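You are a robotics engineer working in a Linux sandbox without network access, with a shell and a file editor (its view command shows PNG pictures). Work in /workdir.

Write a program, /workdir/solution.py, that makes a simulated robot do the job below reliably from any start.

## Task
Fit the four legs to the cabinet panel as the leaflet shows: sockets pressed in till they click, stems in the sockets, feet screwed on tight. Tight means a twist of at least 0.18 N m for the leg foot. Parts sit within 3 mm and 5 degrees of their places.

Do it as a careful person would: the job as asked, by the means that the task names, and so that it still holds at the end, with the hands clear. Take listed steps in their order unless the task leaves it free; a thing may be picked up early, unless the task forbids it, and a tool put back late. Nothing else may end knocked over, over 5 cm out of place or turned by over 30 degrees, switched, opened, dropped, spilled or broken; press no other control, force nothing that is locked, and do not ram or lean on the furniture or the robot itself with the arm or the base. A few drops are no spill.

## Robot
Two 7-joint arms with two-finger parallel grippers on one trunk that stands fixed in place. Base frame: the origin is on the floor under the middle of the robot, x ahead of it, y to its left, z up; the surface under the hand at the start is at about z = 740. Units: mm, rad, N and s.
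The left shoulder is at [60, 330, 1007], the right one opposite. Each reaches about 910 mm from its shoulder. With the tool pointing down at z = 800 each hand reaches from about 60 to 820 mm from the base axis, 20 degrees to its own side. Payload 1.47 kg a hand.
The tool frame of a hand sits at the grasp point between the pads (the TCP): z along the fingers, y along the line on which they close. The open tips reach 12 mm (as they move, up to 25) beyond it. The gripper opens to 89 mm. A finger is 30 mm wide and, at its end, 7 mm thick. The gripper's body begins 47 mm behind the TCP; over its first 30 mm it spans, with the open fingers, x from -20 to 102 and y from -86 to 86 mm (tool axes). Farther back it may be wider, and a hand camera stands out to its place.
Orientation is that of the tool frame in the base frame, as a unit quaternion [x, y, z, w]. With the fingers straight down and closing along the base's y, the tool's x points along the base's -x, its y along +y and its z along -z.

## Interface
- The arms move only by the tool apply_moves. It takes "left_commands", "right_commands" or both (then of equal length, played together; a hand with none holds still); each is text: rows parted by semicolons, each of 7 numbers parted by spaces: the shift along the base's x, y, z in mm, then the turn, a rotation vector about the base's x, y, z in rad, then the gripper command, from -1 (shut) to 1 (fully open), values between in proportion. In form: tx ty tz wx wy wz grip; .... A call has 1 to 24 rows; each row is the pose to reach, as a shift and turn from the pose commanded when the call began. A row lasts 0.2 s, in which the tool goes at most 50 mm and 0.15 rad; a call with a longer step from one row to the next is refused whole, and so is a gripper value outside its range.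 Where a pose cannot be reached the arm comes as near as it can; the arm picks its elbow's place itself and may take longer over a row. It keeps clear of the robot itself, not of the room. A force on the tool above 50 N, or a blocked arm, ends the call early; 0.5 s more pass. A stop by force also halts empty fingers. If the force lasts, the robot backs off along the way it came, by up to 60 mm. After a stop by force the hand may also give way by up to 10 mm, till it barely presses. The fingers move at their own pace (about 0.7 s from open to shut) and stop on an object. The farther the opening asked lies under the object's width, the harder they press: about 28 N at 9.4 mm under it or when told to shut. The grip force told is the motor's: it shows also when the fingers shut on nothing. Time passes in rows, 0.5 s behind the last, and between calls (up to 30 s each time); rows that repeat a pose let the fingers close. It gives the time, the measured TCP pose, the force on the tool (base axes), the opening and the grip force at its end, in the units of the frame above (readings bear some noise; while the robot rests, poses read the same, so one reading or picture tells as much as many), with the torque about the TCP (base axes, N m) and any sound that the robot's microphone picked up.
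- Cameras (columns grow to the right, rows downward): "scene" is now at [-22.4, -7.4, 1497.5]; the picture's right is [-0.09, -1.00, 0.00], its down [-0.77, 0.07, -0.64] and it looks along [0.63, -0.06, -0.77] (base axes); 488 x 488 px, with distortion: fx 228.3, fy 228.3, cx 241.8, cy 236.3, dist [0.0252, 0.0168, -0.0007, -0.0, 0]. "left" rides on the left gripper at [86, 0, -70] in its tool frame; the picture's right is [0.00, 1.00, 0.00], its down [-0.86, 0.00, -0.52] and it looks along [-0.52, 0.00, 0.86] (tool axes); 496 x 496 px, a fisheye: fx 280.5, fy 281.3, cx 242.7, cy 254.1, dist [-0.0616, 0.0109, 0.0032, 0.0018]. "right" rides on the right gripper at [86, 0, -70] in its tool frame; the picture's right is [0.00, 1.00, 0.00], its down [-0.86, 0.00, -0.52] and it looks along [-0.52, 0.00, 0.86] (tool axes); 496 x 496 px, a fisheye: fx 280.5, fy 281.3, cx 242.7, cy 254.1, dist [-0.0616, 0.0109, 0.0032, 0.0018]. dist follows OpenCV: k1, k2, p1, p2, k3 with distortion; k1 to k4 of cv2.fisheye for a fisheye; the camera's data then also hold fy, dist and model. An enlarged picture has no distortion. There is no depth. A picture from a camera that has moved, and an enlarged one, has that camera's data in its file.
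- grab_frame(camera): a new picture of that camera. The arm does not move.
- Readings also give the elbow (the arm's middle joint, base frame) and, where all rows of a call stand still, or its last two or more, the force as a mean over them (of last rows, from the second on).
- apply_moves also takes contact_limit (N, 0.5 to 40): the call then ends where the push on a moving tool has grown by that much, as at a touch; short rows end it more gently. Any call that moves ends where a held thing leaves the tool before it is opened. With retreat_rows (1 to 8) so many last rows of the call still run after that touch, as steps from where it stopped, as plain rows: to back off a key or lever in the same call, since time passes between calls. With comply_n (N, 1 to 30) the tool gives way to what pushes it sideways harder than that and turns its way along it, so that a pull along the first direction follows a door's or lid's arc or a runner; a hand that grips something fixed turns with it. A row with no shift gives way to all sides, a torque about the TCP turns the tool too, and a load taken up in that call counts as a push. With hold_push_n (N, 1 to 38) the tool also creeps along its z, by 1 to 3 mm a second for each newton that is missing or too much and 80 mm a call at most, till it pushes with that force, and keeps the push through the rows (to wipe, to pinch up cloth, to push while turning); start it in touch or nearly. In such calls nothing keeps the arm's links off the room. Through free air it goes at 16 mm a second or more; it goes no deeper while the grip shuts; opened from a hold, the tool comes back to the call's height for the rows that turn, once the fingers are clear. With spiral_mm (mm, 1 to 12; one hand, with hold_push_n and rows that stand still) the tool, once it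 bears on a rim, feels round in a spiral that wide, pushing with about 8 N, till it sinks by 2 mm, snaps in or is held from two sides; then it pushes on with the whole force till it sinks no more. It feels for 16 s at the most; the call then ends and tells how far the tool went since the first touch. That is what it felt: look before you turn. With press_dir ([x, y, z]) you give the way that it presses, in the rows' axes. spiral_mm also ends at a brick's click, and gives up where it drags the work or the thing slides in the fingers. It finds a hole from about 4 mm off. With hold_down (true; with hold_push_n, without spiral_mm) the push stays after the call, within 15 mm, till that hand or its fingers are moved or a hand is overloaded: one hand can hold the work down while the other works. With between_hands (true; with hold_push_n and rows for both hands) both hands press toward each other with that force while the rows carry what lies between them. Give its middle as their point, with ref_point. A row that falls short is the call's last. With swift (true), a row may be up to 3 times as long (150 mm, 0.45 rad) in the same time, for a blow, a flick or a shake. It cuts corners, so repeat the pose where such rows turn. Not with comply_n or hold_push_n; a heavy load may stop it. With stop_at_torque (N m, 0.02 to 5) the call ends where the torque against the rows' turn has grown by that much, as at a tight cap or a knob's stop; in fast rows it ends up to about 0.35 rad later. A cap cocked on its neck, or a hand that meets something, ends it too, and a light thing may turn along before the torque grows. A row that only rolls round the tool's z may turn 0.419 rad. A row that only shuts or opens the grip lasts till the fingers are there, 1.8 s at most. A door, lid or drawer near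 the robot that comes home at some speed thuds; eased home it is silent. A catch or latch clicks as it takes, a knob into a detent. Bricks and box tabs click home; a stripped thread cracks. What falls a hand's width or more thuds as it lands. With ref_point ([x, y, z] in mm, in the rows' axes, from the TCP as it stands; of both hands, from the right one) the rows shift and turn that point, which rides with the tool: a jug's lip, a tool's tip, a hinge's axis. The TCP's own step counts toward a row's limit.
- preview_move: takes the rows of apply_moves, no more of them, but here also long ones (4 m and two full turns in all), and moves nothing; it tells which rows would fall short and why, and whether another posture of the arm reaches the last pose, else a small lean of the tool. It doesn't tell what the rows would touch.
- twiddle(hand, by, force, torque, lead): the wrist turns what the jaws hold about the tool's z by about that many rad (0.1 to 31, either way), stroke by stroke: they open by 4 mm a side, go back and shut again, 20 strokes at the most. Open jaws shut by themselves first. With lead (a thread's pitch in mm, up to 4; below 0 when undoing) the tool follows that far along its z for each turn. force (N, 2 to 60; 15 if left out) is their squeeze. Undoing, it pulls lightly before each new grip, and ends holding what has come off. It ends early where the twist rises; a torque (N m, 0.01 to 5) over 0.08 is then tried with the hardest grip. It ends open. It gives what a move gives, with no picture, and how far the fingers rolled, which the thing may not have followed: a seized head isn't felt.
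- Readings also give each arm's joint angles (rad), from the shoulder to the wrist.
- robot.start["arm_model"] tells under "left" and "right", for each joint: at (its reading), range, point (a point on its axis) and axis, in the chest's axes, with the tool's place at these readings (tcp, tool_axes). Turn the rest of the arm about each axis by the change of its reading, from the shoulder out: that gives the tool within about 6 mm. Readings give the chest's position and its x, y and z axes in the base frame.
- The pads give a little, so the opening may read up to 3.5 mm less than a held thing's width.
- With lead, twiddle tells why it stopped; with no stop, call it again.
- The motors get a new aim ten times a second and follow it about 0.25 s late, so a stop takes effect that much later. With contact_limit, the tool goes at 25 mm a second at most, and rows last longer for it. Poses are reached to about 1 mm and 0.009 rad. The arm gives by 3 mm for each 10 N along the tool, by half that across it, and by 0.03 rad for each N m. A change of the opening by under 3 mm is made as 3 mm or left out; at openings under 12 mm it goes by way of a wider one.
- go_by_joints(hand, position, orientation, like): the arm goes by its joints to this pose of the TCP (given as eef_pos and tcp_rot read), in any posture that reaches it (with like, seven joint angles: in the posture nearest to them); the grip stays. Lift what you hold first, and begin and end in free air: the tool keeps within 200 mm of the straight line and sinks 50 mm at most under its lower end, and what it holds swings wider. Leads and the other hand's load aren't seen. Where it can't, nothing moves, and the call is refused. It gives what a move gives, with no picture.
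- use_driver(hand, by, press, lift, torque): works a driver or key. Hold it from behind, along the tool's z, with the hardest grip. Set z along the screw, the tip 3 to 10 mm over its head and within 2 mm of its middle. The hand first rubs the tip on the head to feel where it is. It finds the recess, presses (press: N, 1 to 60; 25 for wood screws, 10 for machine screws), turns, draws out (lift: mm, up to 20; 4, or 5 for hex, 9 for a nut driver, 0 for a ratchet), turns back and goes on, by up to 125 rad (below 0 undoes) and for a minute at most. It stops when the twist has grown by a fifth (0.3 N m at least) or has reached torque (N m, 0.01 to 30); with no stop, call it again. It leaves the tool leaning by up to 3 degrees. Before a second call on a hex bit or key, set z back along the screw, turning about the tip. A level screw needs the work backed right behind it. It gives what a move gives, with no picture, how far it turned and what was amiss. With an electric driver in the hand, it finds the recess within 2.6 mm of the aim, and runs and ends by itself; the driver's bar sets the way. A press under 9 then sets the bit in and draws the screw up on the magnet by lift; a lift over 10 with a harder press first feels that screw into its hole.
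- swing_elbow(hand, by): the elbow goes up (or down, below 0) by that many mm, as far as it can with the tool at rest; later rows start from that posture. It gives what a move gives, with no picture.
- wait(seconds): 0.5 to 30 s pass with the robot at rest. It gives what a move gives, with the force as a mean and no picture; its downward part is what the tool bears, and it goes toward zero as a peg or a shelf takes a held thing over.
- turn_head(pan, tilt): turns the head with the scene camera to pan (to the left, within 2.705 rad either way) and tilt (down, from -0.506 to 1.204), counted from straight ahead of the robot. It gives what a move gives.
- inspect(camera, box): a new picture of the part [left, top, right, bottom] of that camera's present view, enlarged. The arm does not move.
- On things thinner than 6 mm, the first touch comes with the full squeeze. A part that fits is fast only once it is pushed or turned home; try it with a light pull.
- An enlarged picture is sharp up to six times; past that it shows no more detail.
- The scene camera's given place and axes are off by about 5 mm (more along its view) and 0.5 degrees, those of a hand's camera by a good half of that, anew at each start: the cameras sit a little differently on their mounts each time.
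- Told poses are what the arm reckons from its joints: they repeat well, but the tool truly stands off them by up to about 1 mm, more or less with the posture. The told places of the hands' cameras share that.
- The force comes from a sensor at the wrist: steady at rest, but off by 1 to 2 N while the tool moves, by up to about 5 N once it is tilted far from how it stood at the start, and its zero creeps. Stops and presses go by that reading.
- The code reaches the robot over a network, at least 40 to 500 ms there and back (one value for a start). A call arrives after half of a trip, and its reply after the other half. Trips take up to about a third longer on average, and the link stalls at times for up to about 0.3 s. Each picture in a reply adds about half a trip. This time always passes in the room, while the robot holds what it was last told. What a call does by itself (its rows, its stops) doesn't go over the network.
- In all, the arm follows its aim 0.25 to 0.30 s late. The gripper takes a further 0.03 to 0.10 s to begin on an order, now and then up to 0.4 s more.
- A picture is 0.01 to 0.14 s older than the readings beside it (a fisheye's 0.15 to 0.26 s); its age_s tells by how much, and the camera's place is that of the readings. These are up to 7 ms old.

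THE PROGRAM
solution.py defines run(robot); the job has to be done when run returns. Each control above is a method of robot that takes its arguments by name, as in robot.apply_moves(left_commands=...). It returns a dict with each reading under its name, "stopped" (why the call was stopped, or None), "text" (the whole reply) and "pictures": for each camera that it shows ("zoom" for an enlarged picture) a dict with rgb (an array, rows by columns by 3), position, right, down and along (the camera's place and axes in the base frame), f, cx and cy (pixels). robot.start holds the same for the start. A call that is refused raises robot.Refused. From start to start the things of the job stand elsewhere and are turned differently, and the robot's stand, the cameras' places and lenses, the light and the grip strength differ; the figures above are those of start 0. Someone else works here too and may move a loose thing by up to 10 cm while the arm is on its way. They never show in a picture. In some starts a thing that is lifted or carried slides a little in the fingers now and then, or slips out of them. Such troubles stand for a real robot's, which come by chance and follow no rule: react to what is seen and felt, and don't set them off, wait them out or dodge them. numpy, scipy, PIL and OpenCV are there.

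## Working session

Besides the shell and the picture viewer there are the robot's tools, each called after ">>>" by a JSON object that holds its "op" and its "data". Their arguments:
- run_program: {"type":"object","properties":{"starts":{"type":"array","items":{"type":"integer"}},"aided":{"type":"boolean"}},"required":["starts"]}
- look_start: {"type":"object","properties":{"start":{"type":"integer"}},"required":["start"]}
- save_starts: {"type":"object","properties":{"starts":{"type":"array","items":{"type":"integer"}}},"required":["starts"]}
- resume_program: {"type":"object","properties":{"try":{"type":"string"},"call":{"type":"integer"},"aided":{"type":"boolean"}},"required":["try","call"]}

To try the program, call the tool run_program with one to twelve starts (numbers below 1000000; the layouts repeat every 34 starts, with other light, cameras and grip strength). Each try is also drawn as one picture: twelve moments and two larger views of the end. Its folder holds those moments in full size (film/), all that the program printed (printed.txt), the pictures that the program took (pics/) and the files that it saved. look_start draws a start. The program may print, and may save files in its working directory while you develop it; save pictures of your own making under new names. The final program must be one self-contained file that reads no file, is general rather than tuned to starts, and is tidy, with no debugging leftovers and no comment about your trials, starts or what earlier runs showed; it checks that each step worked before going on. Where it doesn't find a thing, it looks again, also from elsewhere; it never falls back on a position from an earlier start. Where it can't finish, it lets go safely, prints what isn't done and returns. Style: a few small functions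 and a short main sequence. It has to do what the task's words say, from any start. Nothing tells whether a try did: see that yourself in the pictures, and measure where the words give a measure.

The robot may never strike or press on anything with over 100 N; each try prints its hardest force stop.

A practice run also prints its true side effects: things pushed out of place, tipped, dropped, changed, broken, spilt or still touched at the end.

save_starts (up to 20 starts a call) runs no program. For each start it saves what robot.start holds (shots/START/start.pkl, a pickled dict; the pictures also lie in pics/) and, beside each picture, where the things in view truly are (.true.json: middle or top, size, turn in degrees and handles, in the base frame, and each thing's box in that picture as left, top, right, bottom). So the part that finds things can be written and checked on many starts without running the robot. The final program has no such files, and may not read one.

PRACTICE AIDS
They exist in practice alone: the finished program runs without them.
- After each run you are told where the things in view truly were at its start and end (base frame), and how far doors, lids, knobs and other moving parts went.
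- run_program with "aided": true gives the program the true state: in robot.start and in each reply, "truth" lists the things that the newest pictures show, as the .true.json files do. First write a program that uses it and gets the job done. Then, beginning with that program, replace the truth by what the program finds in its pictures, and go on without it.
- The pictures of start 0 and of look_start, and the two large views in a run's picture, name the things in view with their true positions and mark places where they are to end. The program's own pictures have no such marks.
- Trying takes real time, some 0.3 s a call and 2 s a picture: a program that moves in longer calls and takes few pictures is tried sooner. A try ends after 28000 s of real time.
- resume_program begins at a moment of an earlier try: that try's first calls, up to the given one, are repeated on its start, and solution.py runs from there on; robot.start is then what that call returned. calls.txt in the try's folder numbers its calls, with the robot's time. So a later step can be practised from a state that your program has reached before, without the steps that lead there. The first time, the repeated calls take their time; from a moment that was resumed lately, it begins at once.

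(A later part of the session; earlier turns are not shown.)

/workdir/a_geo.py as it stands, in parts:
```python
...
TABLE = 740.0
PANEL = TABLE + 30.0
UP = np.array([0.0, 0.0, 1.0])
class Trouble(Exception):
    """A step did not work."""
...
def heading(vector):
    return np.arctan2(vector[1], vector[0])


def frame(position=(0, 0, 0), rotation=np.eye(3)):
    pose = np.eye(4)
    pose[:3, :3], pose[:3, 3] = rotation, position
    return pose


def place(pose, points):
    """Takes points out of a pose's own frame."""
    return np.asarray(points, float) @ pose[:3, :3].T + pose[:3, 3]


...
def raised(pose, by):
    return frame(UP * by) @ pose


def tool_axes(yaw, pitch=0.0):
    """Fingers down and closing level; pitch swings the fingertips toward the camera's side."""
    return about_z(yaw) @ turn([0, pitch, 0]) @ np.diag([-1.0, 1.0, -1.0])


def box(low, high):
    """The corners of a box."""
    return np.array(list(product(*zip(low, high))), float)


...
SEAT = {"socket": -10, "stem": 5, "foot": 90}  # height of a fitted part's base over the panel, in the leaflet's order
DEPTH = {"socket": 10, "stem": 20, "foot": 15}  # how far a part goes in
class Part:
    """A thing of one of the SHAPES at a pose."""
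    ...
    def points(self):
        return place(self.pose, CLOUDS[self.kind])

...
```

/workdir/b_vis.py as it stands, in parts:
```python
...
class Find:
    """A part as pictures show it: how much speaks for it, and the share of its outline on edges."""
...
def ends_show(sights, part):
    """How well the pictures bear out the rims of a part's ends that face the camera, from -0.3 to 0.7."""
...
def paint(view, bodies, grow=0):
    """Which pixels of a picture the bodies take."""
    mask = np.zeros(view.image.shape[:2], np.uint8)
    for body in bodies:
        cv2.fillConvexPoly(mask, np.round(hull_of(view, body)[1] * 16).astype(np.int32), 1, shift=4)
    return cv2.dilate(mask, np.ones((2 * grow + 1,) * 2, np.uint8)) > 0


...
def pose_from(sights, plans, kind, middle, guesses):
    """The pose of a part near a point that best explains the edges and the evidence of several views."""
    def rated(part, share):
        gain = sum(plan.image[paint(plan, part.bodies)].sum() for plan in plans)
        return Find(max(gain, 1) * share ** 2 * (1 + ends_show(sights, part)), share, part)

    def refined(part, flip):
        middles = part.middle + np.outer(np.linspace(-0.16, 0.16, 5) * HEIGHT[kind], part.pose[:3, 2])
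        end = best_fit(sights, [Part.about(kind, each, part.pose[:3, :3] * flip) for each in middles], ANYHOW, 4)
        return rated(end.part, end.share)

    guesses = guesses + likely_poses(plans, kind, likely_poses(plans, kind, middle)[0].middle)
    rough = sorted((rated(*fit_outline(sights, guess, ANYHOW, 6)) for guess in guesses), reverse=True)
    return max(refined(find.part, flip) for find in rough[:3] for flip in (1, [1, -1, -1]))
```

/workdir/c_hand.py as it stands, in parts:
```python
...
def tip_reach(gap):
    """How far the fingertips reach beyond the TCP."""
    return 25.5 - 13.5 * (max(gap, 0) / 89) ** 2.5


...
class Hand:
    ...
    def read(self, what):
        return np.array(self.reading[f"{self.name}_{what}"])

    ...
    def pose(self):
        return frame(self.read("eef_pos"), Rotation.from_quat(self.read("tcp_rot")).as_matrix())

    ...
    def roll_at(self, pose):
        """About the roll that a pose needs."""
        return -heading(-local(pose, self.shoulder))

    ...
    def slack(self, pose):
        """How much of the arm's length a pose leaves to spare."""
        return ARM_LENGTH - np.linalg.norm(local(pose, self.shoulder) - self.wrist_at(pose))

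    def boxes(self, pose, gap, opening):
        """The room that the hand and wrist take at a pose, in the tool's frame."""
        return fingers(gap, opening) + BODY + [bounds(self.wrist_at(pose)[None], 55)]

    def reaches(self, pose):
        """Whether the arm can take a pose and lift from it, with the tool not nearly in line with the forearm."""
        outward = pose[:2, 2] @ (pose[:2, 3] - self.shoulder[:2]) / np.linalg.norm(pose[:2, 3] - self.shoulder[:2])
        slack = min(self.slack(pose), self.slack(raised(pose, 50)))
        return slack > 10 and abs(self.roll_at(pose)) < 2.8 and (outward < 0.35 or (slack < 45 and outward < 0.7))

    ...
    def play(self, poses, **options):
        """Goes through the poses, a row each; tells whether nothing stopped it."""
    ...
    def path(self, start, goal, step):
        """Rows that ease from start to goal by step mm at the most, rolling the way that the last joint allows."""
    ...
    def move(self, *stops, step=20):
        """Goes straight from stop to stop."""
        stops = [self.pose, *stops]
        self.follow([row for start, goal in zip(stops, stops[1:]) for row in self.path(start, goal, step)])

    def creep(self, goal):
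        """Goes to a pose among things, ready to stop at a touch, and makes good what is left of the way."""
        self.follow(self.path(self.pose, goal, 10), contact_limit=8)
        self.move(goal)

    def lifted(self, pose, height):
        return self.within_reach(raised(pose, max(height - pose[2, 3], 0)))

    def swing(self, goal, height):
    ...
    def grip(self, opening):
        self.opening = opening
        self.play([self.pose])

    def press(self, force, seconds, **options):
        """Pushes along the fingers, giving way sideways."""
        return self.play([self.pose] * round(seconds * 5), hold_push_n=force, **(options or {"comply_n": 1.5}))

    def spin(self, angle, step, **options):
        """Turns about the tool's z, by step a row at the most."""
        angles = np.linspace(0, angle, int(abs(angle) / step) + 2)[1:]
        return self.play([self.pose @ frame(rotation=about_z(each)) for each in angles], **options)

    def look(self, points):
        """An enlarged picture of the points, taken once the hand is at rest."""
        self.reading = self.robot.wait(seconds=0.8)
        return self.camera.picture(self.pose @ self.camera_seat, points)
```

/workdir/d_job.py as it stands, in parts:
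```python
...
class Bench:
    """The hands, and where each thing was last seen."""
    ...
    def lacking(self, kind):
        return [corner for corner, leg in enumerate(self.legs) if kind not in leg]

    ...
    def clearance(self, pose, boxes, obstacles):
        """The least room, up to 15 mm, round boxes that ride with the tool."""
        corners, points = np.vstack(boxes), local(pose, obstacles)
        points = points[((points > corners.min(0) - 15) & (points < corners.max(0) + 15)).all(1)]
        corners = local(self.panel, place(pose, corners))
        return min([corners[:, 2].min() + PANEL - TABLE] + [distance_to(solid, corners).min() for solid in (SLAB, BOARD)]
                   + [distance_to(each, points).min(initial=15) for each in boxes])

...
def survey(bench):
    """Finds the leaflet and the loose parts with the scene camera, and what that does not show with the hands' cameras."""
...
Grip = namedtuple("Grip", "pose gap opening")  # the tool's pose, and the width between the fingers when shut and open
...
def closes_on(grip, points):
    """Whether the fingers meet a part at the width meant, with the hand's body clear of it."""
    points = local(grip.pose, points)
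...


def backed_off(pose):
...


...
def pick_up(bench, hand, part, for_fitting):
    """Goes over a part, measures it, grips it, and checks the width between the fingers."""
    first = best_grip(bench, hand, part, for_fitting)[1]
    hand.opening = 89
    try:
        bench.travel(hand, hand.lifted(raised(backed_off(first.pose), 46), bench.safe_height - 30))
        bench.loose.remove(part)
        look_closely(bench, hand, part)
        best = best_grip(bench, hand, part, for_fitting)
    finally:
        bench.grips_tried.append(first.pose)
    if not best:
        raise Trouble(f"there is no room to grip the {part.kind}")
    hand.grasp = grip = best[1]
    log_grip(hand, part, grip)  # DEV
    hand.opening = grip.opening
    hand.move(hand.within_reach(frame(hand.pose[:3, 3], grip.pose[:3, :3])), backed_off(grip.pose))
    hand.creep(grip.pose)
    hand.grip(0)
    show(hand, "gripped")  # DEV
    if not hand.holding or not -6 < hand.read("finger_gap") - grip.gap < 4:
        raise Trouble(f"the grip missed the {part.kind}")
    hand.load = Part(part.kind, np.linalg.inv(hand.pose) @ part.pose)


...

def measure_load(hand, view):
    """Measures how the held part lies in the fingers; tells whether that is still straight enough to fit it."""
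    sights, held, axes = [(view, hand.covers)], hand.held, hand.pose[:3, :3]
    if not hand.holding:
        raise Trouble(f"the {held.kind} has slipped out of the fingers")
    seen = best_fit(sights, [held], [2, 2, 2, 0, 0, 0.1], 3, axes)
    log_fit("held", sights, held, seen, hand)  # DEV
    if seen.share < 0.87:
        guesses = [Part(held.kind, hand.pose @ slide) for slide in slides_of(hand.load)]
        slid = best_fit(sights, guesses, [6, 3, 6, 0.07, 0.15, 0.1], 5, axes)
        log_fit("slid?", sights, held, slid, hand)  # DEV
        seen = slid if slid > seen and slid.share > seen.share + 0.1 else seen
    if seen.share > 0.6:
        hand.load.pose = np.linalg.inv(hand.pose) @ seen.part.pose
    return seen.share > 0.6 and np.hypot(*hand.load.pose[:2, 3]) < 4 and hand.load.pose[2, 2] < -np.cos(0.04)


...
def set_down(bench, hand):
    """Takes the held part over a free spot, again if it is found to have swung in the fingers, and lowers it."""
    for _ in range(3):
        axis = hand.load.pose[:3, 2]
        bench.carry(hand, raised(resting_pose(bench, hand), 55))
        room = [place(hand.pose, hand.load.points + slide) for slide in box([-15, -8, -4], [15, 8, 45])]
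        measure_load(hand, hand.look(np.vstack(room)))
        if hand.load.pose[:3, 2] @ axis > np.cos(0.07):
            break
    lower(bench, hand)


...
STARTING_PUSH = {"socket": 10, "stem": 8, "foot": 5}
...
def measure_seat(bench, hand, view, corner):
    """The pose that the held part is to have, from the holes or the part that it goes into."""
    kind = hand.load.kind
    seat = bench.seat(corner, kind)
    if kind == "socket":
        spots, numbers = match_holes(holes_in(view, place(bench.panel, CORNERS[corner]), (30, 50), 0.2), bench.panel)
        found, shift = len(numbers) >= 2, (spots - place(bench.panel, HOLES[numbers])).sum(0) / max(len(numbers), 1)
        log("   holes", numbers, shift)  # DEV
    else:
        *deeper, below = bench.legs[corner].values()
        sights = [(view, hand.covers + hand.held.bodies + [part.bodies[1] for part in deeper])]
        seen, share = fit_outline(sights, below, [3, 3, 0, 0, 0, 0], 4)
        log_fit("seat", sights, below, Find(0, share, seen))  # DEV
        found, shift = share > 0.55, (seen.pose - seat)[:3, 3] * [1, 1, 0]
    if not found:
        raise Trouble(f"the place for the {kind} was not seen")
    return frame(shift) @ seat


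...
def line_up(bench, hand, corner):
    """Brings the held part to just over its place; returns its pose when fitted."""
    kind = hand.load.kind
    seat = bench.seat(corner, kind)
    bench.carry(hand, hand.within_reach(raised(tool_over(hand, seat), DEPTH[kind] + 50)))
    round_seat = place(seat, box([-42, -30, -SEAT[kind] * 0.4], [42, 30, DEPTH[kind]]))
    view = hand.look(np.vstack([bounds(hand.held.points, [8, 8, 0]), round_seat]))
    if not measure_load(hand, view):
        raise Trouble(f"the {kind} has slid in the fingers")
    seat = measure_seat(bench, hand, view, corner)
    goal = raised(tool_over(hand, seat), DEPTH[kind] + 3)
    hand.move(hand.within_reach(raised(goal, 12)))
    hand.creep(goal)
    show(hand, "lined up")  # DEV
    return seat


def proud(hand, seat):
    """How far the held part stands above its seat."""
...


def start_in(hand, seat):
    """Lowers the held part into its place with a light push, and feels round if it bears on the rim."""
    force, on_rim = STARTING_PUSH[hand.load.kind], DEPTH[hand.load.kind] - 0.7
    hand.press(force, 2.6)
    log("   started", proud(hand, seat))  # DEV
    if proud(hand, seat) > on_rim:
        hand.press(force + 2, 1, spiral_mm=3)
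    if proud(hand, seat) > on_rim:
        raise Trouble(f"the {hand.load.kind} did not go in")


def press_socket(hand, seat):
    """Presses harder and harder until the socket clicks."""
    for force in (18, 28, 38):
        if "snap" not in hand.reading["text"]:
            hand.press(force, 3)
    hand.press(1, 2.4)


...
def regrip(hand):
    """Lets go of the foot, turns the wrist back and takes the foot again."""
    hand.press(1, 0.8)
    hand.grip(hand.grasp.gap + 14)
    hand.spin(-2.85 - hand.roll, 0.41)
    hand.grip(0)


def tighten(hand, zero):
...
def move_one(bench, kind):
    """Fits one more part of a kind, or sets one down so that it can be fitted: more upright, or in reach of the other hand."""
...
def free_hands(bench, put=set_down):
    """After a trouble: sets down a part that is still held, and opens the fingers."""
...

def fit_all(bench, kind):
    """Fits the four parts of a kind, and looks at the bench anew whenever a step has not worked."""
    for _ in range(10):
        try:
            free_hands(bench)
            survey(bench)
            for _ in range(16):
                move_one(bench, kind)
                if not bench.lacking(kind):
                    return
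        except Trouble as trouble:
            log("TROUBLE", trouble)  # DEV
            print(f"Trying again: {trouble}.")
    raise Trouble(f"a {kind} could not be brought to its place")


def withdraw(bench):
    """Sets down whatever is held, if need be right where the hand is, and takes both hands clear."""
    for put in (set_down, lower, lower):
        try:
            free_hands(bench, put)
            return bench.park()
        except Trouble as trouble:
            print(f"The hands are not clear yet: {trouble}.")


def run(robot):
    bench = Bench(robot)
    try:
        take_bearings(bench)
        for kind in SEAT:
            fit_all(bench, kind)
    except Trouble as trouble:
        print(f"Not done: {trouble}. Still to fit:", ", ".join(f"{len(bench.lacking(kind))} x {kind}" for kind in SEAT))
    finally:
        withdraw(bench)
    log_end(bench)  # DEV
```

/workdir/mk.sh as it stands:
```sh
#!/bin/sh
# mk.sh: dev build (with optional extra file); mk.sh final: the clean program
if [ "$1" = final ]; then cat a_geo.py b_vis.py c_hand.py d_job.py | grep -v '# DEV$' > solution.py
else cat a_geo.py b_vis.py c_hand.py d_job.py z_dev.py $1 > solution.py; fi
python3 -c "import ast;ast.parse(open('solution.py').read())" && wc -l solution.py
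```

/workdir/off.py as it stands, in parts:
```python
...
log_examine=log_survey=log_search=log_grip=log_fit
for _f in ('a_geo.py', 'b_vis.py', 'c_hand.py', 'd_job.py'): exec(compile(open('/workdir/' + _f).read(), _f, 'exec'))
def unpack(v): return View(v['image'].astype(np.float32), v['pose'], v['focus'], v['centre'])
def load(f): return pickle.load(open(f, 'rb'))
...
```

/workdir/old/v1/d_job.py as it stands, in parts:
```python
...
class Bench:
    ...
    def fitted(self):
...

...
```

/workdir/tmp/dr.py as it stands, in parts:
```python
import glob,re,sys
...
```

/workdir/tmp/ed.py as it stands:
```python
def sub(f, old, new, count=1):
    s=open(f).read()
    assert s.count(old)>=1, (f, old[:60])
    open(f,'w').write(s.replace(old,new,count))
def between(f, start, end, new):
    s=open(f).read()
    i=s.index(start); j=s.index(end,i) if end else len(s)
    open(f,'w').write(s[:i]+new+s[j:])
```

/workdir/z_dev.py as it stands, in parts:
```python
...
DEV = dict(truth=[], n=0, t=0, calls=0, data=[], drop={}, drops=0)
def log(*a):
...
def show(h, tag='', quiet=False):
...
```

```bash
cd /workdir && mkdir -p old/v5 && cp a_geo.py b_vis.py c_hand.py d_job.py z_dev.py old/v5/ && cat > tmp/e1.py <<'EOF'
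exec(open('tmp/ed.py').read())
sub('b_vis.py', '''        gain = sum(plan.image[paint(plan, part.bodies)].sum() for plan in plans)
        return Find(max(gain, 1) * share ** 2 * (1 + ends_show(sights, part)), share, part)
''', '''        gain = sum(plan.image[paint(plan, part.bodies)].sum() for plan in plans)
        rests = np.abs(part.points[:, 2].min() - np.array([TABLE, PANEL])).min() < 4
        return Find(max(gain, 1) * share ** 2 * (1 + ends_show(sights, part)) * (1 if rests else 0.65), share, part)
''')
between('c_hand.py', '    def creep(self, goal):', '    def lifted', '''    def creep(self, goal):
        """Goes to a pose among things, and makes good what is left of the way; tells whether no touch stopped it."""
        arrived = self.play(self.path(self.pose, goal, 10), contact_limit=8)
        if arrived:
            self.move(goal)
        return arrived

''')
sub('d_job.py', '''    hand.creep(grip.pose)
''', '''    if not hand.creep(grip.pose):
        raise Trouble(f"the fingers met something on their way to the {part.kind}")
''')
sub('d_job.py', '''def measure_load(hand, view):
    """Measures how the held part lies in the fingers; tells whether that is still straight enough to fit it."""
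    sights, held, axes = [(view, hand.covers)], hand.held, hand.pose[:3, :3]
    if not hand.holding:
        raise Trouble(f"the {held.kind} has slipped out of the fingers")
''', '''def check_hold(hand):
    if not hand.holding:
        raise Trouble(f"the {hand.load.kind} has slipped out of the fingers")


def view_load(hand):
    """A picture of the held part, with room for it to have slid."""
    return hand.look(np.vstack([place(hand.pose, hand.load.points + slide) for slide in box([-15, -8, -4], [15, 8, 45])]))


def measure_load(hand, view):
    """Measures how the held part lies in the fingers; tells whether that is still straight enough to fit it."""
    check_hold(hand)
    sights, held, axes = [(view, hand.covers)], hand.held, hand.pose[:3, :3]
''')
sub('d_job.py', '''        room = [place(hand.pose, hand.load.points + slide) for slide in box([-15, -8, -4], [15, 8, 45])]
        measure_load(hand, hand.look(np.vstack(room)))
''', '''        measure_load(hand, view_load(hand))
''')
sub('d_job.py', '''    """The pose that the held part is to have, from the holes or the part that it goes into."""''',
 '''    """The pose that the held part is to have, from the holes or the part that it goes into, which must be refitted if it is gone."""''')
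sub('d_job.py', '''        found, shift = share > 0.55, (seen.pose - seat)[:3, 3] * [1, 1, 0]
''', '''        found, shift = share > 0.55, (seen.pose - seat)[:3, 3] * [1, 1, 0]
        if not found:
            del bench.legs[corner][below.kind]
''')
sub('d_job.py', '''    hand.creep(goal)
    show(hand, "lined up")  # DEV
''', '''    hand.creep(goal)
    show(hand, "lined up")  # DEV
    check_hold(hand)
''')
between('d_job.py', 'def start_in(hand, seat):', 'def press_socket', '''def start_in(hand, seat):
    """Lowers the held part into its place with a light push, and feels round if it bears on the rim.

    A foot that is still straight stays where it bears: it may have caught the thread, and would pull the stem out.
    """
    kind = hand.load.kind
    force, on_rim = STARTING_PUSH[kind], DEPTH[kind] - 0.7
    hand.press(force, 2.6)
    log("   started", proud(hand, seat))  # DEV
    if proud(hand, seat) > on_rim:
        hand.press(force + 2, 1, spiral_mm=3)
    check_hold(hand)
    if proud(hand, seat) > on_rim and not (kind == "foot" and measure_load(hand, view_load(hand))):
        raise Trouble(f"the {kind} did not go in")


''')
between('d_job.py', 'def fit_all(bench, kind):', 'def withdraw', '''def fit_kind(bench, kind):
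    """Looks at the bench anew and fits the parts of a kind that are lacking."""
    free_hands(bench)
    survey(bench)
    for _ in range(16):
        move_one(bench, kind)
        if not bench.lacking(kind):
            return
    raise Trouble(f"a {kind} could not be brought to its place")


def fit_all(bench):
    """Works through the kinds in their order, and gives up only when a trouble keeps coming back with no part gained."""
    setbacks = []
    while kinds := [kind for kind in SEAT if bench.lacking(kind)]:
        try:
            fit_kind(bench, kinds[0])
        except Trouble as trouble:
            log("TROUBLE", trouble)  # DEV
            setbacks.append((str(trouble), sum(map(len, bench.legs))))
            if setbacks.count(setbacks[-1]) > 5 or len(setbacks) > 30:
                raise
            print(f"Trying again: {trouble}.")


''')
sub('d_job.py', '''        for kind in SEAT:
            fit_all(bench, kind)
''', '''        fit_all(bench)
''')
EOF
python3 tmp/e1.py && ./mk.sh && cat tmp/x1.py && cat off.py | head -60; nproc
```

```text
1509 solution.py
# examine regression
import sys; sys.path.insert(0,'/workdir')
from off import *
from multiprocessing import Pool
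cv2.setNumThreads(1)
tl=lambda p:np.degrees(np.arccos(np.clip(p.pose[2,2],-1,1)))
def one(f):
    d=load(f)
    if 'plans' not in d or 'legs' not in d: return None
    sights=[(unpack(v),c) for v,c in d['sights']]; plans=[unpack(p) for p in d['plans']]
    class B: pass
    b=B(); b.panel=d['panel']; b.legs=[{k:Part(k,p) for k,p in leg.items()} for leg in d['legs']]
    parts=[Part(k,p) for k,p,_ in d['loose']]+[p for leg in b.legs for p in leg.values()]
    b.seat=lambda c,k: Bench.seat(b,c,k)
    point=d['point']; t0=time.process_time()
    started=[p for p in at_corners(b) if np.linalg.norm(p.middle-point)<80]
    best=max(pose_from(sights,plans,k,point,[p for p in started if p.kind==k]) for k in missing_kinds(parts))
    ts=[t for t in d['truth'] if best.part.kind in t['name'] and 'leaflet' not in t['name']]
    t=min(ts,key=lambda t:np.linalg.norm(best.part.middle-t['centre'])) if ts else dict(centre=[0,0,0],tilt=0)
    e=np.linalg.norm(best.part.middle-t['centre']); et=abs(tl(best.part)-t['tilt'])
    return f[14:-4].replace('_examine',''),best.part.kind,best.share,best.score,e,et,time.process_time()-t0,best.part.pose
if __name__=='__main__':
    fs=sorted(glob.glob('/workdir/runs/'+(sys.argv[1] if sys.argv[1:] else '022')+'*/d*_examine_*'))
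    fs=[f for f in fs if 'start13' not in f or int(f.split('/d')[-1][:3]) in (25,27,33,41,66,77,91,102,106,127,143) or int(f.split('/d')[-1][:3])<25]
    if sys.argv[2:]: fs=[f for f in fs if any(k.split(':')[0]+'/d%03d'%int(k.split(':')[1]) in f for k in sys.argv[2:])]
    with Pool(2) as p: R=[r for r in p.map(one,fs,1) if r]
    pickle.dump(R,open('/workdir/tmp/x1.pkl','wb'))
    good=[r for r in R if r[4]<4 and r[5]<6]; print(len(R),'good',len(good),'cpu %.1f max %.1f'%(np.mean([r[6] for r in R]),max(r[6] for r in R)))
    for r in R:
        ok=r[4]<4 and r[5]<6
        if sys.argv[2:] or (ok and (r[2]<0.75 or r[3]<1500)) or (not ok and r[3]>200): print('good' if ok else 'BAD ',r[0],'share %.2f score %.0f err %.1f tilt %.0f'%r[2:6])
# offline access to the program's code
import pickle, glob, sys, time, numpy as np, cv2
from PIL import Image
np.set_printoptions(precision=1, suppress=True, linewidth=200)
def log(*a): pass
def show(*a, **k): pass
def log_fit(*a): pass
log_examine=log_survey=log_search=log_grip=log_fit
for _f in ('a_geo.py', 'b_vis.py', 'c_hand.py', 'd_job.py'): exec(compile(open('/workdir/' + _f).read(), _f, 'exec'))
def unpack(v): return View(v['image'].astype(np.float32), v['pose'], v['focus'], v['centre'])
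def load(f): return pickle.load(open(f, 'rb'))
def draw(view, parts, covers=(), gamma=0.6, colours=((255, 0, 0), (0, 255, 0), (255, 255, 0), (0, 200, 255))):
    im = (255 * (np.clip(view.image, 0, 255) / 255) ** gamma).astype(np.uint8).copy()
    for k, p in enumerate(parts):
        pts, _ = silhouette(view, p.bodies, covers)
        for q in view.pixels(pts): cv2.circle(im, (int(round(q[0])), int(round(q[1]))), 1, colours[k % len(colours)], -1)
    return im
def sheet(ims, out='/workdir/tmp/m.png', cols=4, size=380):
    ims = [cv2.resize(i, (size, int(size * i.shape[0] / i.shape[1])), interpolation=cv2.INTER_AREA) for i in ims]
    h = max(i.shape[0] for i in ims); rows = (len(ims) + cols - 1) // cols
    M = np.zeros((rows * h, cols * size, 3), np.uint8)
    for k, i in enumerate(ims): M[k // cols * h:k // cols * h + i.shape[0], k % cols * size:(k % cols + 1) * size] = i
    Image.fromarray(M).save(out)
2
```

```bash
cd /workdir && cat > tmp/e2.py <<'EOF'
exec(open('tmp/ed.py').read())
sub('d_job.py', '''    hand.spin(-2.85 - hand.roll, 0.41)
    hand.grip(0)
''', '''    hand.spin(-2.85 - hand.roll, 0.41)
    hand.grip(0)
    check_hold(hand)
''')
sub('d_job.py', '''    """Brings the held part to just over its place; returns its pose when fitted."""''', '''    """Brings the held part to just over its place, or into touch with it; returns its pose when fitted."""''')
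EOF
python3 tmp/e2.py; ls runs/025*/d*_examine_* | wc -l; (timeout 3000 python3 tmp/x1.py 025 > tmp/x1_025.txt 2>&1 &); python3 tmp/dr.py 025 | cut -c1-170 | head -70
```

```text
139
025:37 right stem fit 621 -186 849 16/26 ->  [(ste, [593, -239, 757], 90), (foo, [586, -283, 755], 0)]
025:37 right stem relay 799 -157 865 8/27 ->  [(ste, [784, -97, 757], 90)]
025:42 left socket fit 528 259 809 11/19 ->  [(soc, [498, 309, 759], 35)]
025:42 left socket fit 589 382 777 7/23 ->  [(soc, [588, 387, 757], 0)]
025:42 right stem fit 539 -90 895 25/25 ->  [(ste, [552, -91, 812], 90)]
025:42 right stem relay 615 -10 875 28/28 ->  [(ste, [617, -12, 820], 0)]
025:42 right foot fit 579 -175 859 12/23 ->  [(foo, [555, -360, 755], 0), (foo, [618, -242, 755], 180)]
025:42 right foot relay 620 -295 804 11/30 ->  [(foo, [555, -360, 755], 0), (foo, [619, -282, 755], 180)]
025:42 right foot relay NAT [649.9, -269.6, 813.2] ->  [(foo, [555, -360, 755], 0), (foo, [636, -204, 755], 180)]
025:42 right foot relay NAT [644.7, -211.9, 841.7] ->  [(foo, [555, -360, 755], 0), (foo, [634, -193, 755], 180)]
025:42 left foot relay NAT [620.5, 343.7, 846.9] -> 
025:45 right socket fit 579 55 809 18/35 ->  [(soc, [577, 56, 787], 0)]
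025:45 right socket fit 630 -36 807 11/21 ->  [(soc, [628, -38, 787], 0)]
025:45 right stem fit 542 -27 886 35/48 ->  [(ste, [992, 292, 17], 90)]
025:45 right stem relay 613 -420 845 24/25 ->  [(ste, [996, 294, 17], 90), (ste, [619, -418, 790], 0)]
025:46 right socket fit 687 -184 837 35/37 ->  [(soc, [700, -162, 787], 0)]
025:46 right socket fit 694 -179 823 6/9 ->  [(soc, [689, -190, 787], 2)]
025:46 right stem fit 510 -216 946 18/41 ->  [(ste, [-812, -2257, 17], 90), (foo, [428, -235, 755], 0)]
025:48 left socket fit 495 178 829 21/41 ->  [(soc, [673, -14, 23], 92)]
025:49 left stem fit 578 -4 866 14/37 ->  [(ste, [612, 39, 787], 90)]
025:49 right stem relay 536 -158 816 14/18 ->  [(ste, [537, -157, 790], 0)]
025:49 left foot fit 607 193 837 26/37 ->  [(foo, [573, 129, 785], 180)]
025:49 left foot fit 631 401 816 7/22 ->  [(foo, [628, 400, 755], 0)]
025:50 right socket fit 488 214 785 4/37 ->  [(soc, [490, 218, 757], 0)]
025:50 right socket fit 688 -191 837 36/36 ->  [(soc, [691, -167, 787], 0)]
025:50 left stem fit 689 88 895 16/16 ->  [(ste, [690, 90, 825], 0)]
025:50 right foot fit 688 -191 941 25/25 ->  [(foo, [690, -190, 888], 0)]
025:51 left socket fit 539 239 837 17/17 ->  [(soc, [540, 240, 786], 1)]
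025:51 right stem fit 552 -188 810 3/21 ->  [(ste, [555, -188, 790], 0)]
025:51 right stem fit 689 -40 894 21/21 ->  [(ste, [690, -40, 825], 0)]
025:51 left foot fit 438 37 783 4/31 ->  [(foo, [440, 41, 755], 0)]
025:51 right foot fit 673 -118 872 10/21 ->  [(foo, [735, -178, 755], 180)]
025:52 right socket fit 640 -11 807 7/15 ->  [(soc, [629, -7, 789], 35)]
025:52 left socket relay 614 -10 842 14/15 ->  [(soc, [593, -37, 787], 0)]
025:52 right stem fit 697 -117 866 14/18 ->  [(ste, [565, -236, 757], 90)]
025:52 left stem fit 687 185 895 19/21 ->  [(ste, [806, 191, 757], 90)]
025:53 left socket fit 570 470 805 12/20 ->  [(soc, [585, 508, 757], 0)]
025:53 left socket fit 671 505 804 8/22 ->  [(soc, [682, 510, 757], 0)]
025:53 left stem fit 555 347 864 16/21 ->  [(ste, [561, 267, 787], 90)]
025:53 right stem relay 593 142 919 15/31 ->  [(ste, [667, 180, 787], 90)]
025:77 left socket fit 490 358 788 8/19 ->  [(soc, [491, 357, 757], 0)]
025:77 right socket fit NAT [621.5, 34.1, 831.8] ->  [(soc, [618, 39, 787], 0)]
025:77 right socket fit 662 -9 807 11/17 ->  [(soc, [662, -11, 787], 0)]
025:77 right stem fit 480 -275 820 11/30 ->  [(ste, [480, -275, 790], 0)]
025:77 left stem fit 678 209 867 17/21 ->  [(ste, [698, 120, 787], 90)]
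025:77 right foot fit 739 -322 775 7/34 ->  [(foo, [738, -311, 755], 0)]
025:81 left socket fit 702 223 805 17/17 ->  [(soc, [709, 266, 757], 0)]
025:81 left socket fit 594 307 777 10/42 ->  [(soc, [592, 311, 757], 0)]
025:81 left stem fit 628 -6 838 6/19 ->  [(ste, [673, 56, 787], 90)]
025:81 left foot fit 645 104 907 25/31 ->  [(foo, [666, -179, 15], 180)]
025:81 left foot fit 646 79 890 30/37 ->  [(foo, [631, 133, 785], 180), (foo, [666, -179, 15], 180)]
```

```bash
cd /workdir && ls -t tmp/*.py | head -30; grep -l 'Bench(' tmp/*.py; ls runs/025_start52/*survey* | tail -2; ls runs/025_start37/*survey* | tail -2; grep -n -B8 -A3 'TEST DROP stem \[ *79' runs/025_start37/log.txt | cut -c1-200
```

```text
tmp/e2.py
tmp/e1.py
tmp/dr.py
tmp/drop3.py
tmp/blind.py
tmp/v10.py
tmp/x1.py
tmp/v8.py
tmp/v9.py
tmp/drop1.py
tmp/t10.py
tmp/ed.py
tmp/v7.py
tmp/t9.py
tmp/v6.py
tmp/v5.py
tmp/v4.py
tmp/v3.py
tmp/v2.py
tmp/v1.py
tmp/t10.py
runs/025_start52/d055_survey.pkl
runs/025_start52/d056_survey.pkl
runs/025_start37/d057_survey.pkl
runs/025_start37/d058_survey.pkl
121-[276 583s]   . play 8 {'hold_push_n': 1, 'comply_n': 1.5} r [689.1, -90.5, 845.0] ypr [-150.1   -0.4    0. ] roll -0.08 F [0.7, 0.1, 0.3] M [0.0, -0.13, 0.0] gap 33.5 27.5 
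122-[276 583s]    proud 0.38
123-[280 588s]    home? 32 stem [689.8 -90.2 825.3] moved [-0.  -0.6  0.3] tilt 0.0 share 0.95 score 11.4 err [-0.2 -0.2  0.3] true tilt 0
124-[280 588s] MOVE right stem [ 851.  -196.5  790. ] relay
125-[283 598s]    loose 33 stem [ 851.  -195.5  790. ] moved [-0.   1.1 -0. ] tilt 0.0 share 0.95 score 6.7 err [-0.  -0.5 -0. ] true tilt 0
126-[283 598s]    grip lean 26 slope -0 pitch 26 roll -0.1 gap 34/56 slack 24 tips at [ 7.5  2.  48.8]
127-[285 603s]   . play 7 {'contact_limit': 8} r [848.3, -196.0, 811.1] ypr [-166.    25.5    0.3] roll -0.04 F [-0.2, -0.1, -0.7] M [0.04, -0.07, 0.01] gap 56.0 0.1 
128-[287 606s]   . gripped r [848.5, -195.7, 810.4] ypr [-166.8   25.7   -0.2] roll -0.04 F [-0.3, -0.1, -0.5] M [0.04, -0.06, 0.01] gap 33.5 27.9 
129:[288 609s] TEST DROP stem [ 799.6 -157.1  865.5] 8 27
130-[290 611s] TROUBLE test drop
131-[296 618s] SURVEY 34 loose 6 all 11 | unknown: [('ste', [784.0, -97.0, 757.0], 90)]
132-[312 643s] EXAMINE 35 stem [783.8 -97.3 756.6] moved [-1.2 -0.1 -0.4] tilt 87.3 share 0.78 score 6942 err [-0.2 -0.3 -0.4] true tilt 90
```

```bash
cd /workdir && cat tmp/t10.py | head -50; ls shots | head -50 | tr '\n' ' '; ls runs/025_start52 | grep -v pkl; python3 - <<'EOF'
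import pickle,glob,numpy as np
np.set_printoptions(precision=2,suppress=True)
for f in ['runs/025_start52/d056_survey.pkl','runs/025_start37/d058_survey.pkl']:
    d=pickle.load(open(f,'rb')); print(f, d['panel'][:3,3], d['leaflet'][:3,3], d['leaflet'][:3,:3].round(2).tolist())
    for k,p,_ in d['loose']:
        if k=='stem': print(k,p[:3,3],p[:3,2])
EOF
```

```text
import sys; sys.path.insert(0,'/workdir')
from off import *
# offline planning test: dropped parts in a real layout
class R: pass
robot=R(); robot.start=load('/workdir/shots/0/start.pkl')
d=load('/workdir/runs/021_start0/d083_survey.pkl')
bench=Bench(robot); bench.panel=d['panel']; bench.leaflet=Part('leaflet',d['leaflet'])
legs=[{k:Part(k,p) for k,p in leg.items()} for leg in d['legs']]
rng=np.random.default_rng(0)
for kind,(tip,side) in [(k,t) for k in TIPS for t in TIPS[k]]*2:
    order=list(SEAT)
    bench.legs=[{k:Part(k,bench.seat(c,k)) for k in order[:order.index(kind)+(c<2)]} for c in range(4)]
    xy=place(bench.panel,[rng.uniform(-150,150),rng.choice([-1,0,1])*rng.uniform(290,450),0])
    if abs(local(bench.panel,xy)[1])<10: xy=place(bench.panel,[rng.uniform(-60,60),rng.uniform(-40,40),0])
    axes=about_z(rng.uniform(0,6.3))@turn([np.radians(tip),0,0])@about_z(np.radians(side))
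    rise=-(np.vstack(SHAPES[kind])@axes[2]).min()
    part=Part(kind,frame([*xy[:2],level_at(bench.panel,xy)+rise],axes)); bench.loose=[part]
    t=time.process_time()
    try:
        hand,p,ff=choose_move(bench,kind)
        cost,grip=best_grip(bench,hand,p,ff); t1=time.process_time()
        a=grip.pose[:3,:3].T@part.pose[:3,2]
        msg='%s %s lean %.0f slope %.0f pitch %.0f gap %d/%d'%(hand.name,ff,np.degrees(np.arccos(min(-grip.pose[2,2],1))),np.degrees(np.arcsin(grip.pose[2,1])),np.degrees(np.arctan2(a[0],-a[2])),grip.gap,grip.opening)+' tips '+str(local(part.pose,place(grip.pose,UP*tip_reach(grip.gap))))
        if not ff:
            hand.reading=dict(robot.start); hand.reading[hand.name+'_eef_pos']=grip.pose[:3,3]; hand.reading[hand.name+'_tcp_rot']=Rotation.from_matrix(grip.pose[:3,:3]).as_quat()
            hand.reading[hand.name+'_joint angles']=[0]*6+[-hand.side*hand.roll_at(grip.pose)]
            hand.load=Part(kind,np.linalg.inv(grip.pose)@part.pose); hand.grasp=grip; bench.loose=[]
            put=resting_pose(bench,hand)
            msg+=' -> put %s lean %.0f tilt %.0f roll %.1f->%.1f'%(put[:3,3],np.degrees(np.arccos(min(-put[2,2],1))),np.degrees(np.arccos(np.clip((put@hand.load.pose)[2,2],-1,1))),hand.roll,hand.roll_at(put))
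        print(kind,tip,part.middle.round(),msg,'%.1f+%.1fs'%(t1-t,time.process_time()-t1))
    except Trouble as e: print(kind,tip,part.middle.round(),'TROUBLE',e,'%.1fs'%(time.process_time()-t))
0 1 10 11 12 13 14 15 16 17 18 19 2 3 4 5 6 7 8 9 calls.txt
film
film.png
joints.txt
log.txt
pics
printed.txt
solution.py
runs/025_start52/d056_survey.pkl [614.78  50.38 770.  ] [815.19 -42.62 740.42] [[-0.06, -0.9, 0.42], [1.0, -0.06, 0.03], [-0.0, 0.42, 0.91]]
stem [765.51 162.32 758.05] [ 0.81  0.58 -0.01]
runs/025_start37/d058_survey.pkl [614.81  49.89 770.  ] [824.41  98.1  740.42] [[0.1, -0.9, 0.42], [0.99, 0.1, -0.04], [0.0, 0.42, 0.91]]
stem [ 786.65 -146.7   757.64] [-0.06  1.   -0.01]
```

```bash
cd /workdir && cat > tmp/t11.py <<'EOF'
import sys; sys.path.insert(0,'/workdir')
import off
from off import *
class R: pass
robot=R(); robot.start=load('/workdir/shots/0/start.pkl')
def mk(f):
    d=load(f); bench=Bench(robot); bench.panel=d['panel']; bench.leaflet=Part('leaflet',d['leaflet'])
    bench.legs=[{k:Part(k,p) for k,p in leg.items()} for leg in d['legs']]
    bench.loose=[Part(k,p) for k,p,_ in d['loose']]
    return bench
for f in ['runs/025_start52/d056_survey.pkl','runs/025_start37/d058_survey.pkl']:
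    bench=mk(f); part=[p for p in bench.loose if p.kind=='stem'][0]
    obstacles=bench.obstacles(but=part); own=part.points
    for hand in bench.hands:
        found=[]
        yaws=np.arange(48)*np.pi/24+heading(part.pose[2,:2])
        for yaw,pitch,height,bite in product(yaws,np.arange(-28,28)*np.pi/28,(28,36,50,65,76),(18,8,4)):
            axes=part.pose[:3,:3]@tool_axes(yaw,pitch)
            if axes[2,2]>-0.45: continue
            pose=frame(place(part.pose,UP*height)-axes[:,2]*(tip_reach(34)-bite),axes)
            if min(hand.slack(pose),hand.slack(raised(pose,50)))<10: continue
            g=Grip(pose,34,43)
            if not closes_on(g,own): continue
            room=min(bench.clearance(s,hand.boxes(pose,34,43),obstacles) for s in (pose,backed_off(pose)))
            if room>0.5: found.append((round(np.degrees(np.arccos(-axes[2,2]))),round(np.degrees(np.arcsin(axes[2,1]))),height,bite,round(room,1),round(hand.slack(pose)),round(hand.roll_at(pose),1),hand.reaches(pose)))
        print(f[5:16],hand.name,len(found)); 
        for x in sorted(found)[:14]: print('   ',*x)
EOF
python3 tmp/t11.py
```

```text
025_start52 left 1
    16 15 28 4 0.6 47 -0.8 True
025_start52 right 0
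025_start37 left 0
025_start37 right 0
```

```bash
cd /workdir && sleep 570; cat tmp/x1_025.txt
```

```text
139 good 68 cpu 9.5 max 16.0
BAD  025_start42/d103_foot share 0.41 score 1343 err 7.9 tilt 66
BAD  025_start42/d109_foot share 0.52 score 983 err 8.6 tilt 24
BAD  025_start45/d033_stem share 0.43 score 715 err 203.6 tilt 67
BAD  025_start45/d035_stem share 0.43 score 447 err 383.1 tilt 61
BAD  025_start45/d045_stem share 0.51 score 675 err 382.8 tilt 63
BAD  025_start45/d057_stem share 0.29 score 327 err 244.7 tilt 117
BAD  025_start45/d059_stem share 0.41 score 324 err 365.7 tilt 118
BAD  025_start45/d066_stem share 0.35 score 364 err 193.2 tilt 110
BAD  025_start45/d068_stem share 0.50 score 767 err 370.3 tilt 117
BAD  025_start45/d075_stem share 0.41 score 639 err 204.1 tilt 68
BAD  025_start45/d076_stem share 0.34 score 233 err 203.9 tilt 103
BAD  025_start45/d084_stem share 0.39 score 437 err 206.1 tilt 70
BAD  025_start45/d092_stem share 0.33 score 371 err 191.3 tilt 110
BAD  025_start45/d094_stem share 0.50 score 686 err 370.5 tilt 117
BAD  025_start45/d102_stem share 0.27 score 269 err 362.3 tilt 98
BAD  025_start45/d110_stem share 0.42 score 368 err 358.1 tilt 114
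BAD  025_start46/d037_stem share 0.29 score 663 err 177.8 tilt 79
BAD  025_start46/d038_stem share 0.33 score 500 err 158.9 tilt 94
BAD  025_start46/d052_stem share 0.60 score 1913 err 276.3 tilt 56
BAD  025_start46/d053_stem share 0.31 score 713 err 138.0 tilt 18
BAD  025_start46/d061_stem share 0.61 score 2625 err 254.3 tilt 36
BAD  025_start46/d065_stem share 0.68 score 2777 err 278.3 tilt 68
BAD  025_start46/d069_stem share 0.68 score 3080 err 301.0 tilt 83
BAD  025_start46/d073_stem share 0.68 score 3521 err 278.0 tilt 67
BAD  025_start46/d077_stem share 0.54 score 2133 err 284.5 tilt 92
BAD  025_start46/d081_stem share 0.68 score 2294 err 276.3 tilt 82
BAD  025_start46/d085_stem share 0.69 score 1932 err 288.5 tilt 57
BAD  025_start48/d014_socket share 0.37 score 351 err 240.2 tilt 15
BAD  025_start48/d015_socket share 0.37 score 336 err 234.3 tilt 119
BAD  025_start48/d027_socket share 0.40 score 261 err 240.6 tilt 21
BAD  025_start48/d028_socket share 0.34 score 309 err 233.9 tilt 122
BAD  025_start48/d037_socket share 0.39 score 392 err 236.0 tilt 119
BAD  025_start48/d046_socket share 0.39 score 397 err 240.4 tilt 123
BAD  025_start48/d048_socket share 0.32 score 202 err 246.3 tilt 9
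BAD  025_start48/d057_socket share 0.32 score 234 err 238.1 tilt 107
BAD  025_start48/d067_socket share 0.41 score 436 err 238.9 tilt 119
BAD  025_start48/d068_socket share 0.28 score 218 err 263.0 tilt 115
BAD  025_start48/d077_socket share 0.42 score 476 err 236.9 tilt 122
BAD  025_start48/d078_socket share 0.33 score 290 err 237.8 tilt 120
BAD  025_start48/d086_socket share 0.28 score 203 err 260.4 tilt 119
BAD  025_start48/d087_socket share 0.36 score 527 err 238.3 tilt 122
BAD  025_start48/d088_socket share 0.36 score 316 err 238.4 tilt 12
BAD  025_start48/d096_socket share 0.29 score 202 err 264.2 tilt 122
BAD  025_start48/d097_socket share 0.33 score 282 err 233.3 tilt 121
BAD  025_start48/d098_socket share 0.30 score 382 err 238.8 tilt 125
good 025_start50/d044_stem share 0.86 score 968 err 1.8 tilt 0
BAD  025_start77/d041_stem share 0.40 score 496 err 207.3 tilt 47
BAD  025_start81/d055_foot share 0.28 score 299 err 249.9 tilt 61
BAD  025_start81/d066_foot share 0.26 score 247 err 275.8 tilt 119
BAD  025_start81/d096_foot share 0.28 score 364 err 143.1 tilt 62
BAD  025_start81/d139_foot share 0.34 score 595 err 144.2 tilt 12
```

```bash
cd /workdir && for i in $(seq 56); do pgrep -f x1.py >/dev/null || break; sleep 10; done; cat tmp/x1_025.txt
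```

```text
139 good 68 cpu 9.5 max 16.0
BAD  025_start42/d103_foot share 0.41 score 1343 err 7.9 tilt 66
BAD  025_start42/d109_foot share 0.52 score 983 err 8.6 tilt 24
BAD  025_start45/d033_stem share 0.43 score 715 err 203.6 tilt 67
BAD  025_start45/d035_stem share 0.43 score 447 err 383.1 tilt 61
BAD  025_start45/d045_stem share 0.51 score 675 err 382.8 tilt 63
BAD  025_start45/d057_stem share 0.29 score 327 err 244.7 tilt 117
BAD  025_start45/d059_stem share 0.41 score 324 err 365.7 tilt 118
BAD  025_start45/d066_stem share 0.35 score 364 err 193.2 tilt 110
BAD  025_start45/d068_stem share 0.50 score 767 err 370.3 tilt 117
BAD  025_start45/d075_stem share 0.41 score 639 err 204.1 tilt 68
BAD  025_start45/d076_stem share 0.34 score 233 err 203.9 tilt 103
BAD  025_start45/d084_stem share 0.39 score 437 err 206.1 tilt 70
BAD  025_start45/d092_stem share 0.33 score 371 err 191.3 tilt 110
BAD  025_start45/d094_stem share 0.50 score 686 err 370.5 tilt 117
BAD  025_start45/d102_stem share 0.27 score 269 err 362.3 tilt 98
BAD  025_start45/d110_stem share 0.42 score 368 err 358.1 tilt 114
BAD  025_start46/d037_stem share 0.29 score 663 err 177.8 tilt 79
BAD  025_start46/d038_stem share 0.33 score 500 err 158.9 tilt 94
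BAD  025_start46/d052_stem share 0.60 score 1913 err 276.3 tilt 56
BAD  025_start46/d053_stem share 0.31 score 713 err 138.0 tilt 18
BAD  025_start46/d061_stem share 0.61 score 2625 err 254.3 tilt 36
BAD  025_start46/d065_stem share 0.68 score 2777 err 278.3 tilt 68
BAD  025_start46/d069_stem share 0.68 score 3080 err 301.0 tilt 83
BAD  025_start46/d073_stem share 0.68 score 3521 err 278.0 tilt 67
BAD  025_start46/d077_stem share 0.54 score 2133 err 284.5 tilt 92
BAD  025_start46/d081_stem share 0.68 score 2294 err 276.3 tilt 82
BAD  025_start46/d085_stem share 0.69 score 1932 err 288.5 tilt 57
BAD  025_start48/d014_socket share 0.37 score 351 err 240.2 tilt 15
BAD  025_start48/d015_socket share 0.37 score 336 err 234.3 tilt 119
BAD  025_start48/d027_socket share 0.40 score 261 err 240.6 tilt 21
BAD  025_start48/d028_socket share 0.34 score 309 err 233.9 tilt 122
BAD  025_start48/d037_socket share 0.39 score 392 err 236.0 tilt 119
BAD  025_start48/d046_socket share 0.39 score 397 err 240.4 tilt 123
BAD  025_start48/d048_socket share 0.32 score 202 err 246.3 tilt 9
BAD  025_start48/d057_socket share 0.32 score 234 err 238.1 tilt 107
BAD  025_start48/d067_socket share 0.41 score 436 err 238.9 tilt 119
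BAD  025_start48/d068_socket share 0.28 score 218 err 263.0 tilt 115
BAD  025_start48/d077_socket share 0.42 score 476 err 236.9 tilt 122
BAD  025_start48/d078_socket share 0.33 score 290 err 237.8 tilt 120
BAD  025_start48/d086_socket share 0.28 score 203 err 260.4 tilt 119
BAD  025_start48/d087_socket share 0.36 score 527 err 238.3 tilt 122
BAD  025_start48/d088_socket share 0.36 score 316 err 238.4 tilt 12
BAD  025_start48/d096_socket share 0.29 score 202 err 264.2 tilt 122
BAD  025_start48/d097_socket share 0.33 score 282 err 233.3 tilt 121
BAD  025_start48/d098_socket share 0.30 score 382 err 238.8 tilt 125
good 025_start50/d044_stem share 0.86 score 968 err 1.8 tilt 0
BAD  025_start77/d041_stem share 0.40 score 496 err 207.3 tilt 47
BAD  025_start81/d055_foot share 0.28 score 299 err 249.9 tilt 61
BAD  025_start81/d066_foot share 0.26 score 247 err 275.8 tilt 119
BAD  025_start81/d096_foot share 0.28 score 364 err 143.1 tilt 62
BAD  025_start81/d139_foot share 0.34 score 595 err 144.2 tilt 12
```

```bash
cd /workdir && cat > tmp/e3.py <<'EOF'
exec(open('tmp/ed.py').read())
sub('b_vis.py', '''best explains the edges and the evidence of several views."""
    def rated(part, share):
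''', '''best explains the edges and the evidence of several views, and rests on something."""
    levels = np.array([TABLE, PANEL] + [guess.points[:, 2].min() for guess in guesses])

    def rated(part, share):
''')
sub('b_vis.py', '''np.abs(part.points[:, 2].min() - np.array([TABLE, PANEL])).min() < 4''', '''np.abs(part.points[:, 2].min() - levels).min() < 4''')
EOF
python3 tmp/e3.py; python3 tmp/x1.py 025 start50:44 start42:58 start42:103 start51:60 | cut -c1-120; ./mk.sh
```

```text
3 good 2 cpu 7.1 max 8.2
good 025_start42/d058_foot share 0.96 score 3236 err 0.6 tilt 1
BAD  025_start42/d103_foot share 0.41 score 1343 err 7.9 tilt 66
good 025_start50/d044_stem share 0.86 score 1489 err 1.8 tilt 0
1512 solution.py
```

```bash
cd /workdir && cat > tmp/late.py <<'EOF'
real_measure_seat = measure_seat
def measure_seat(bench, hand, view, corner):
    """practice only: makes the program believe the part sits higher in the fingers than it does"""
    seat = real_measure_seat(bench, hand, view, corner)
    if DEV['rng'].random() < (0.5 if hand.load.kind == 'foot' else 0.15):
        d = DEV['rng'].uniform(2, 14)
        hand.load.pose = frame(-UP * d) @ hand.load.pose
        log('  ! TEST LATE SLIDE', hand.load.kind, d)
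    return seat
EOF
./mk.sh tmp/late.py
```

```text
1521 solution.py
```

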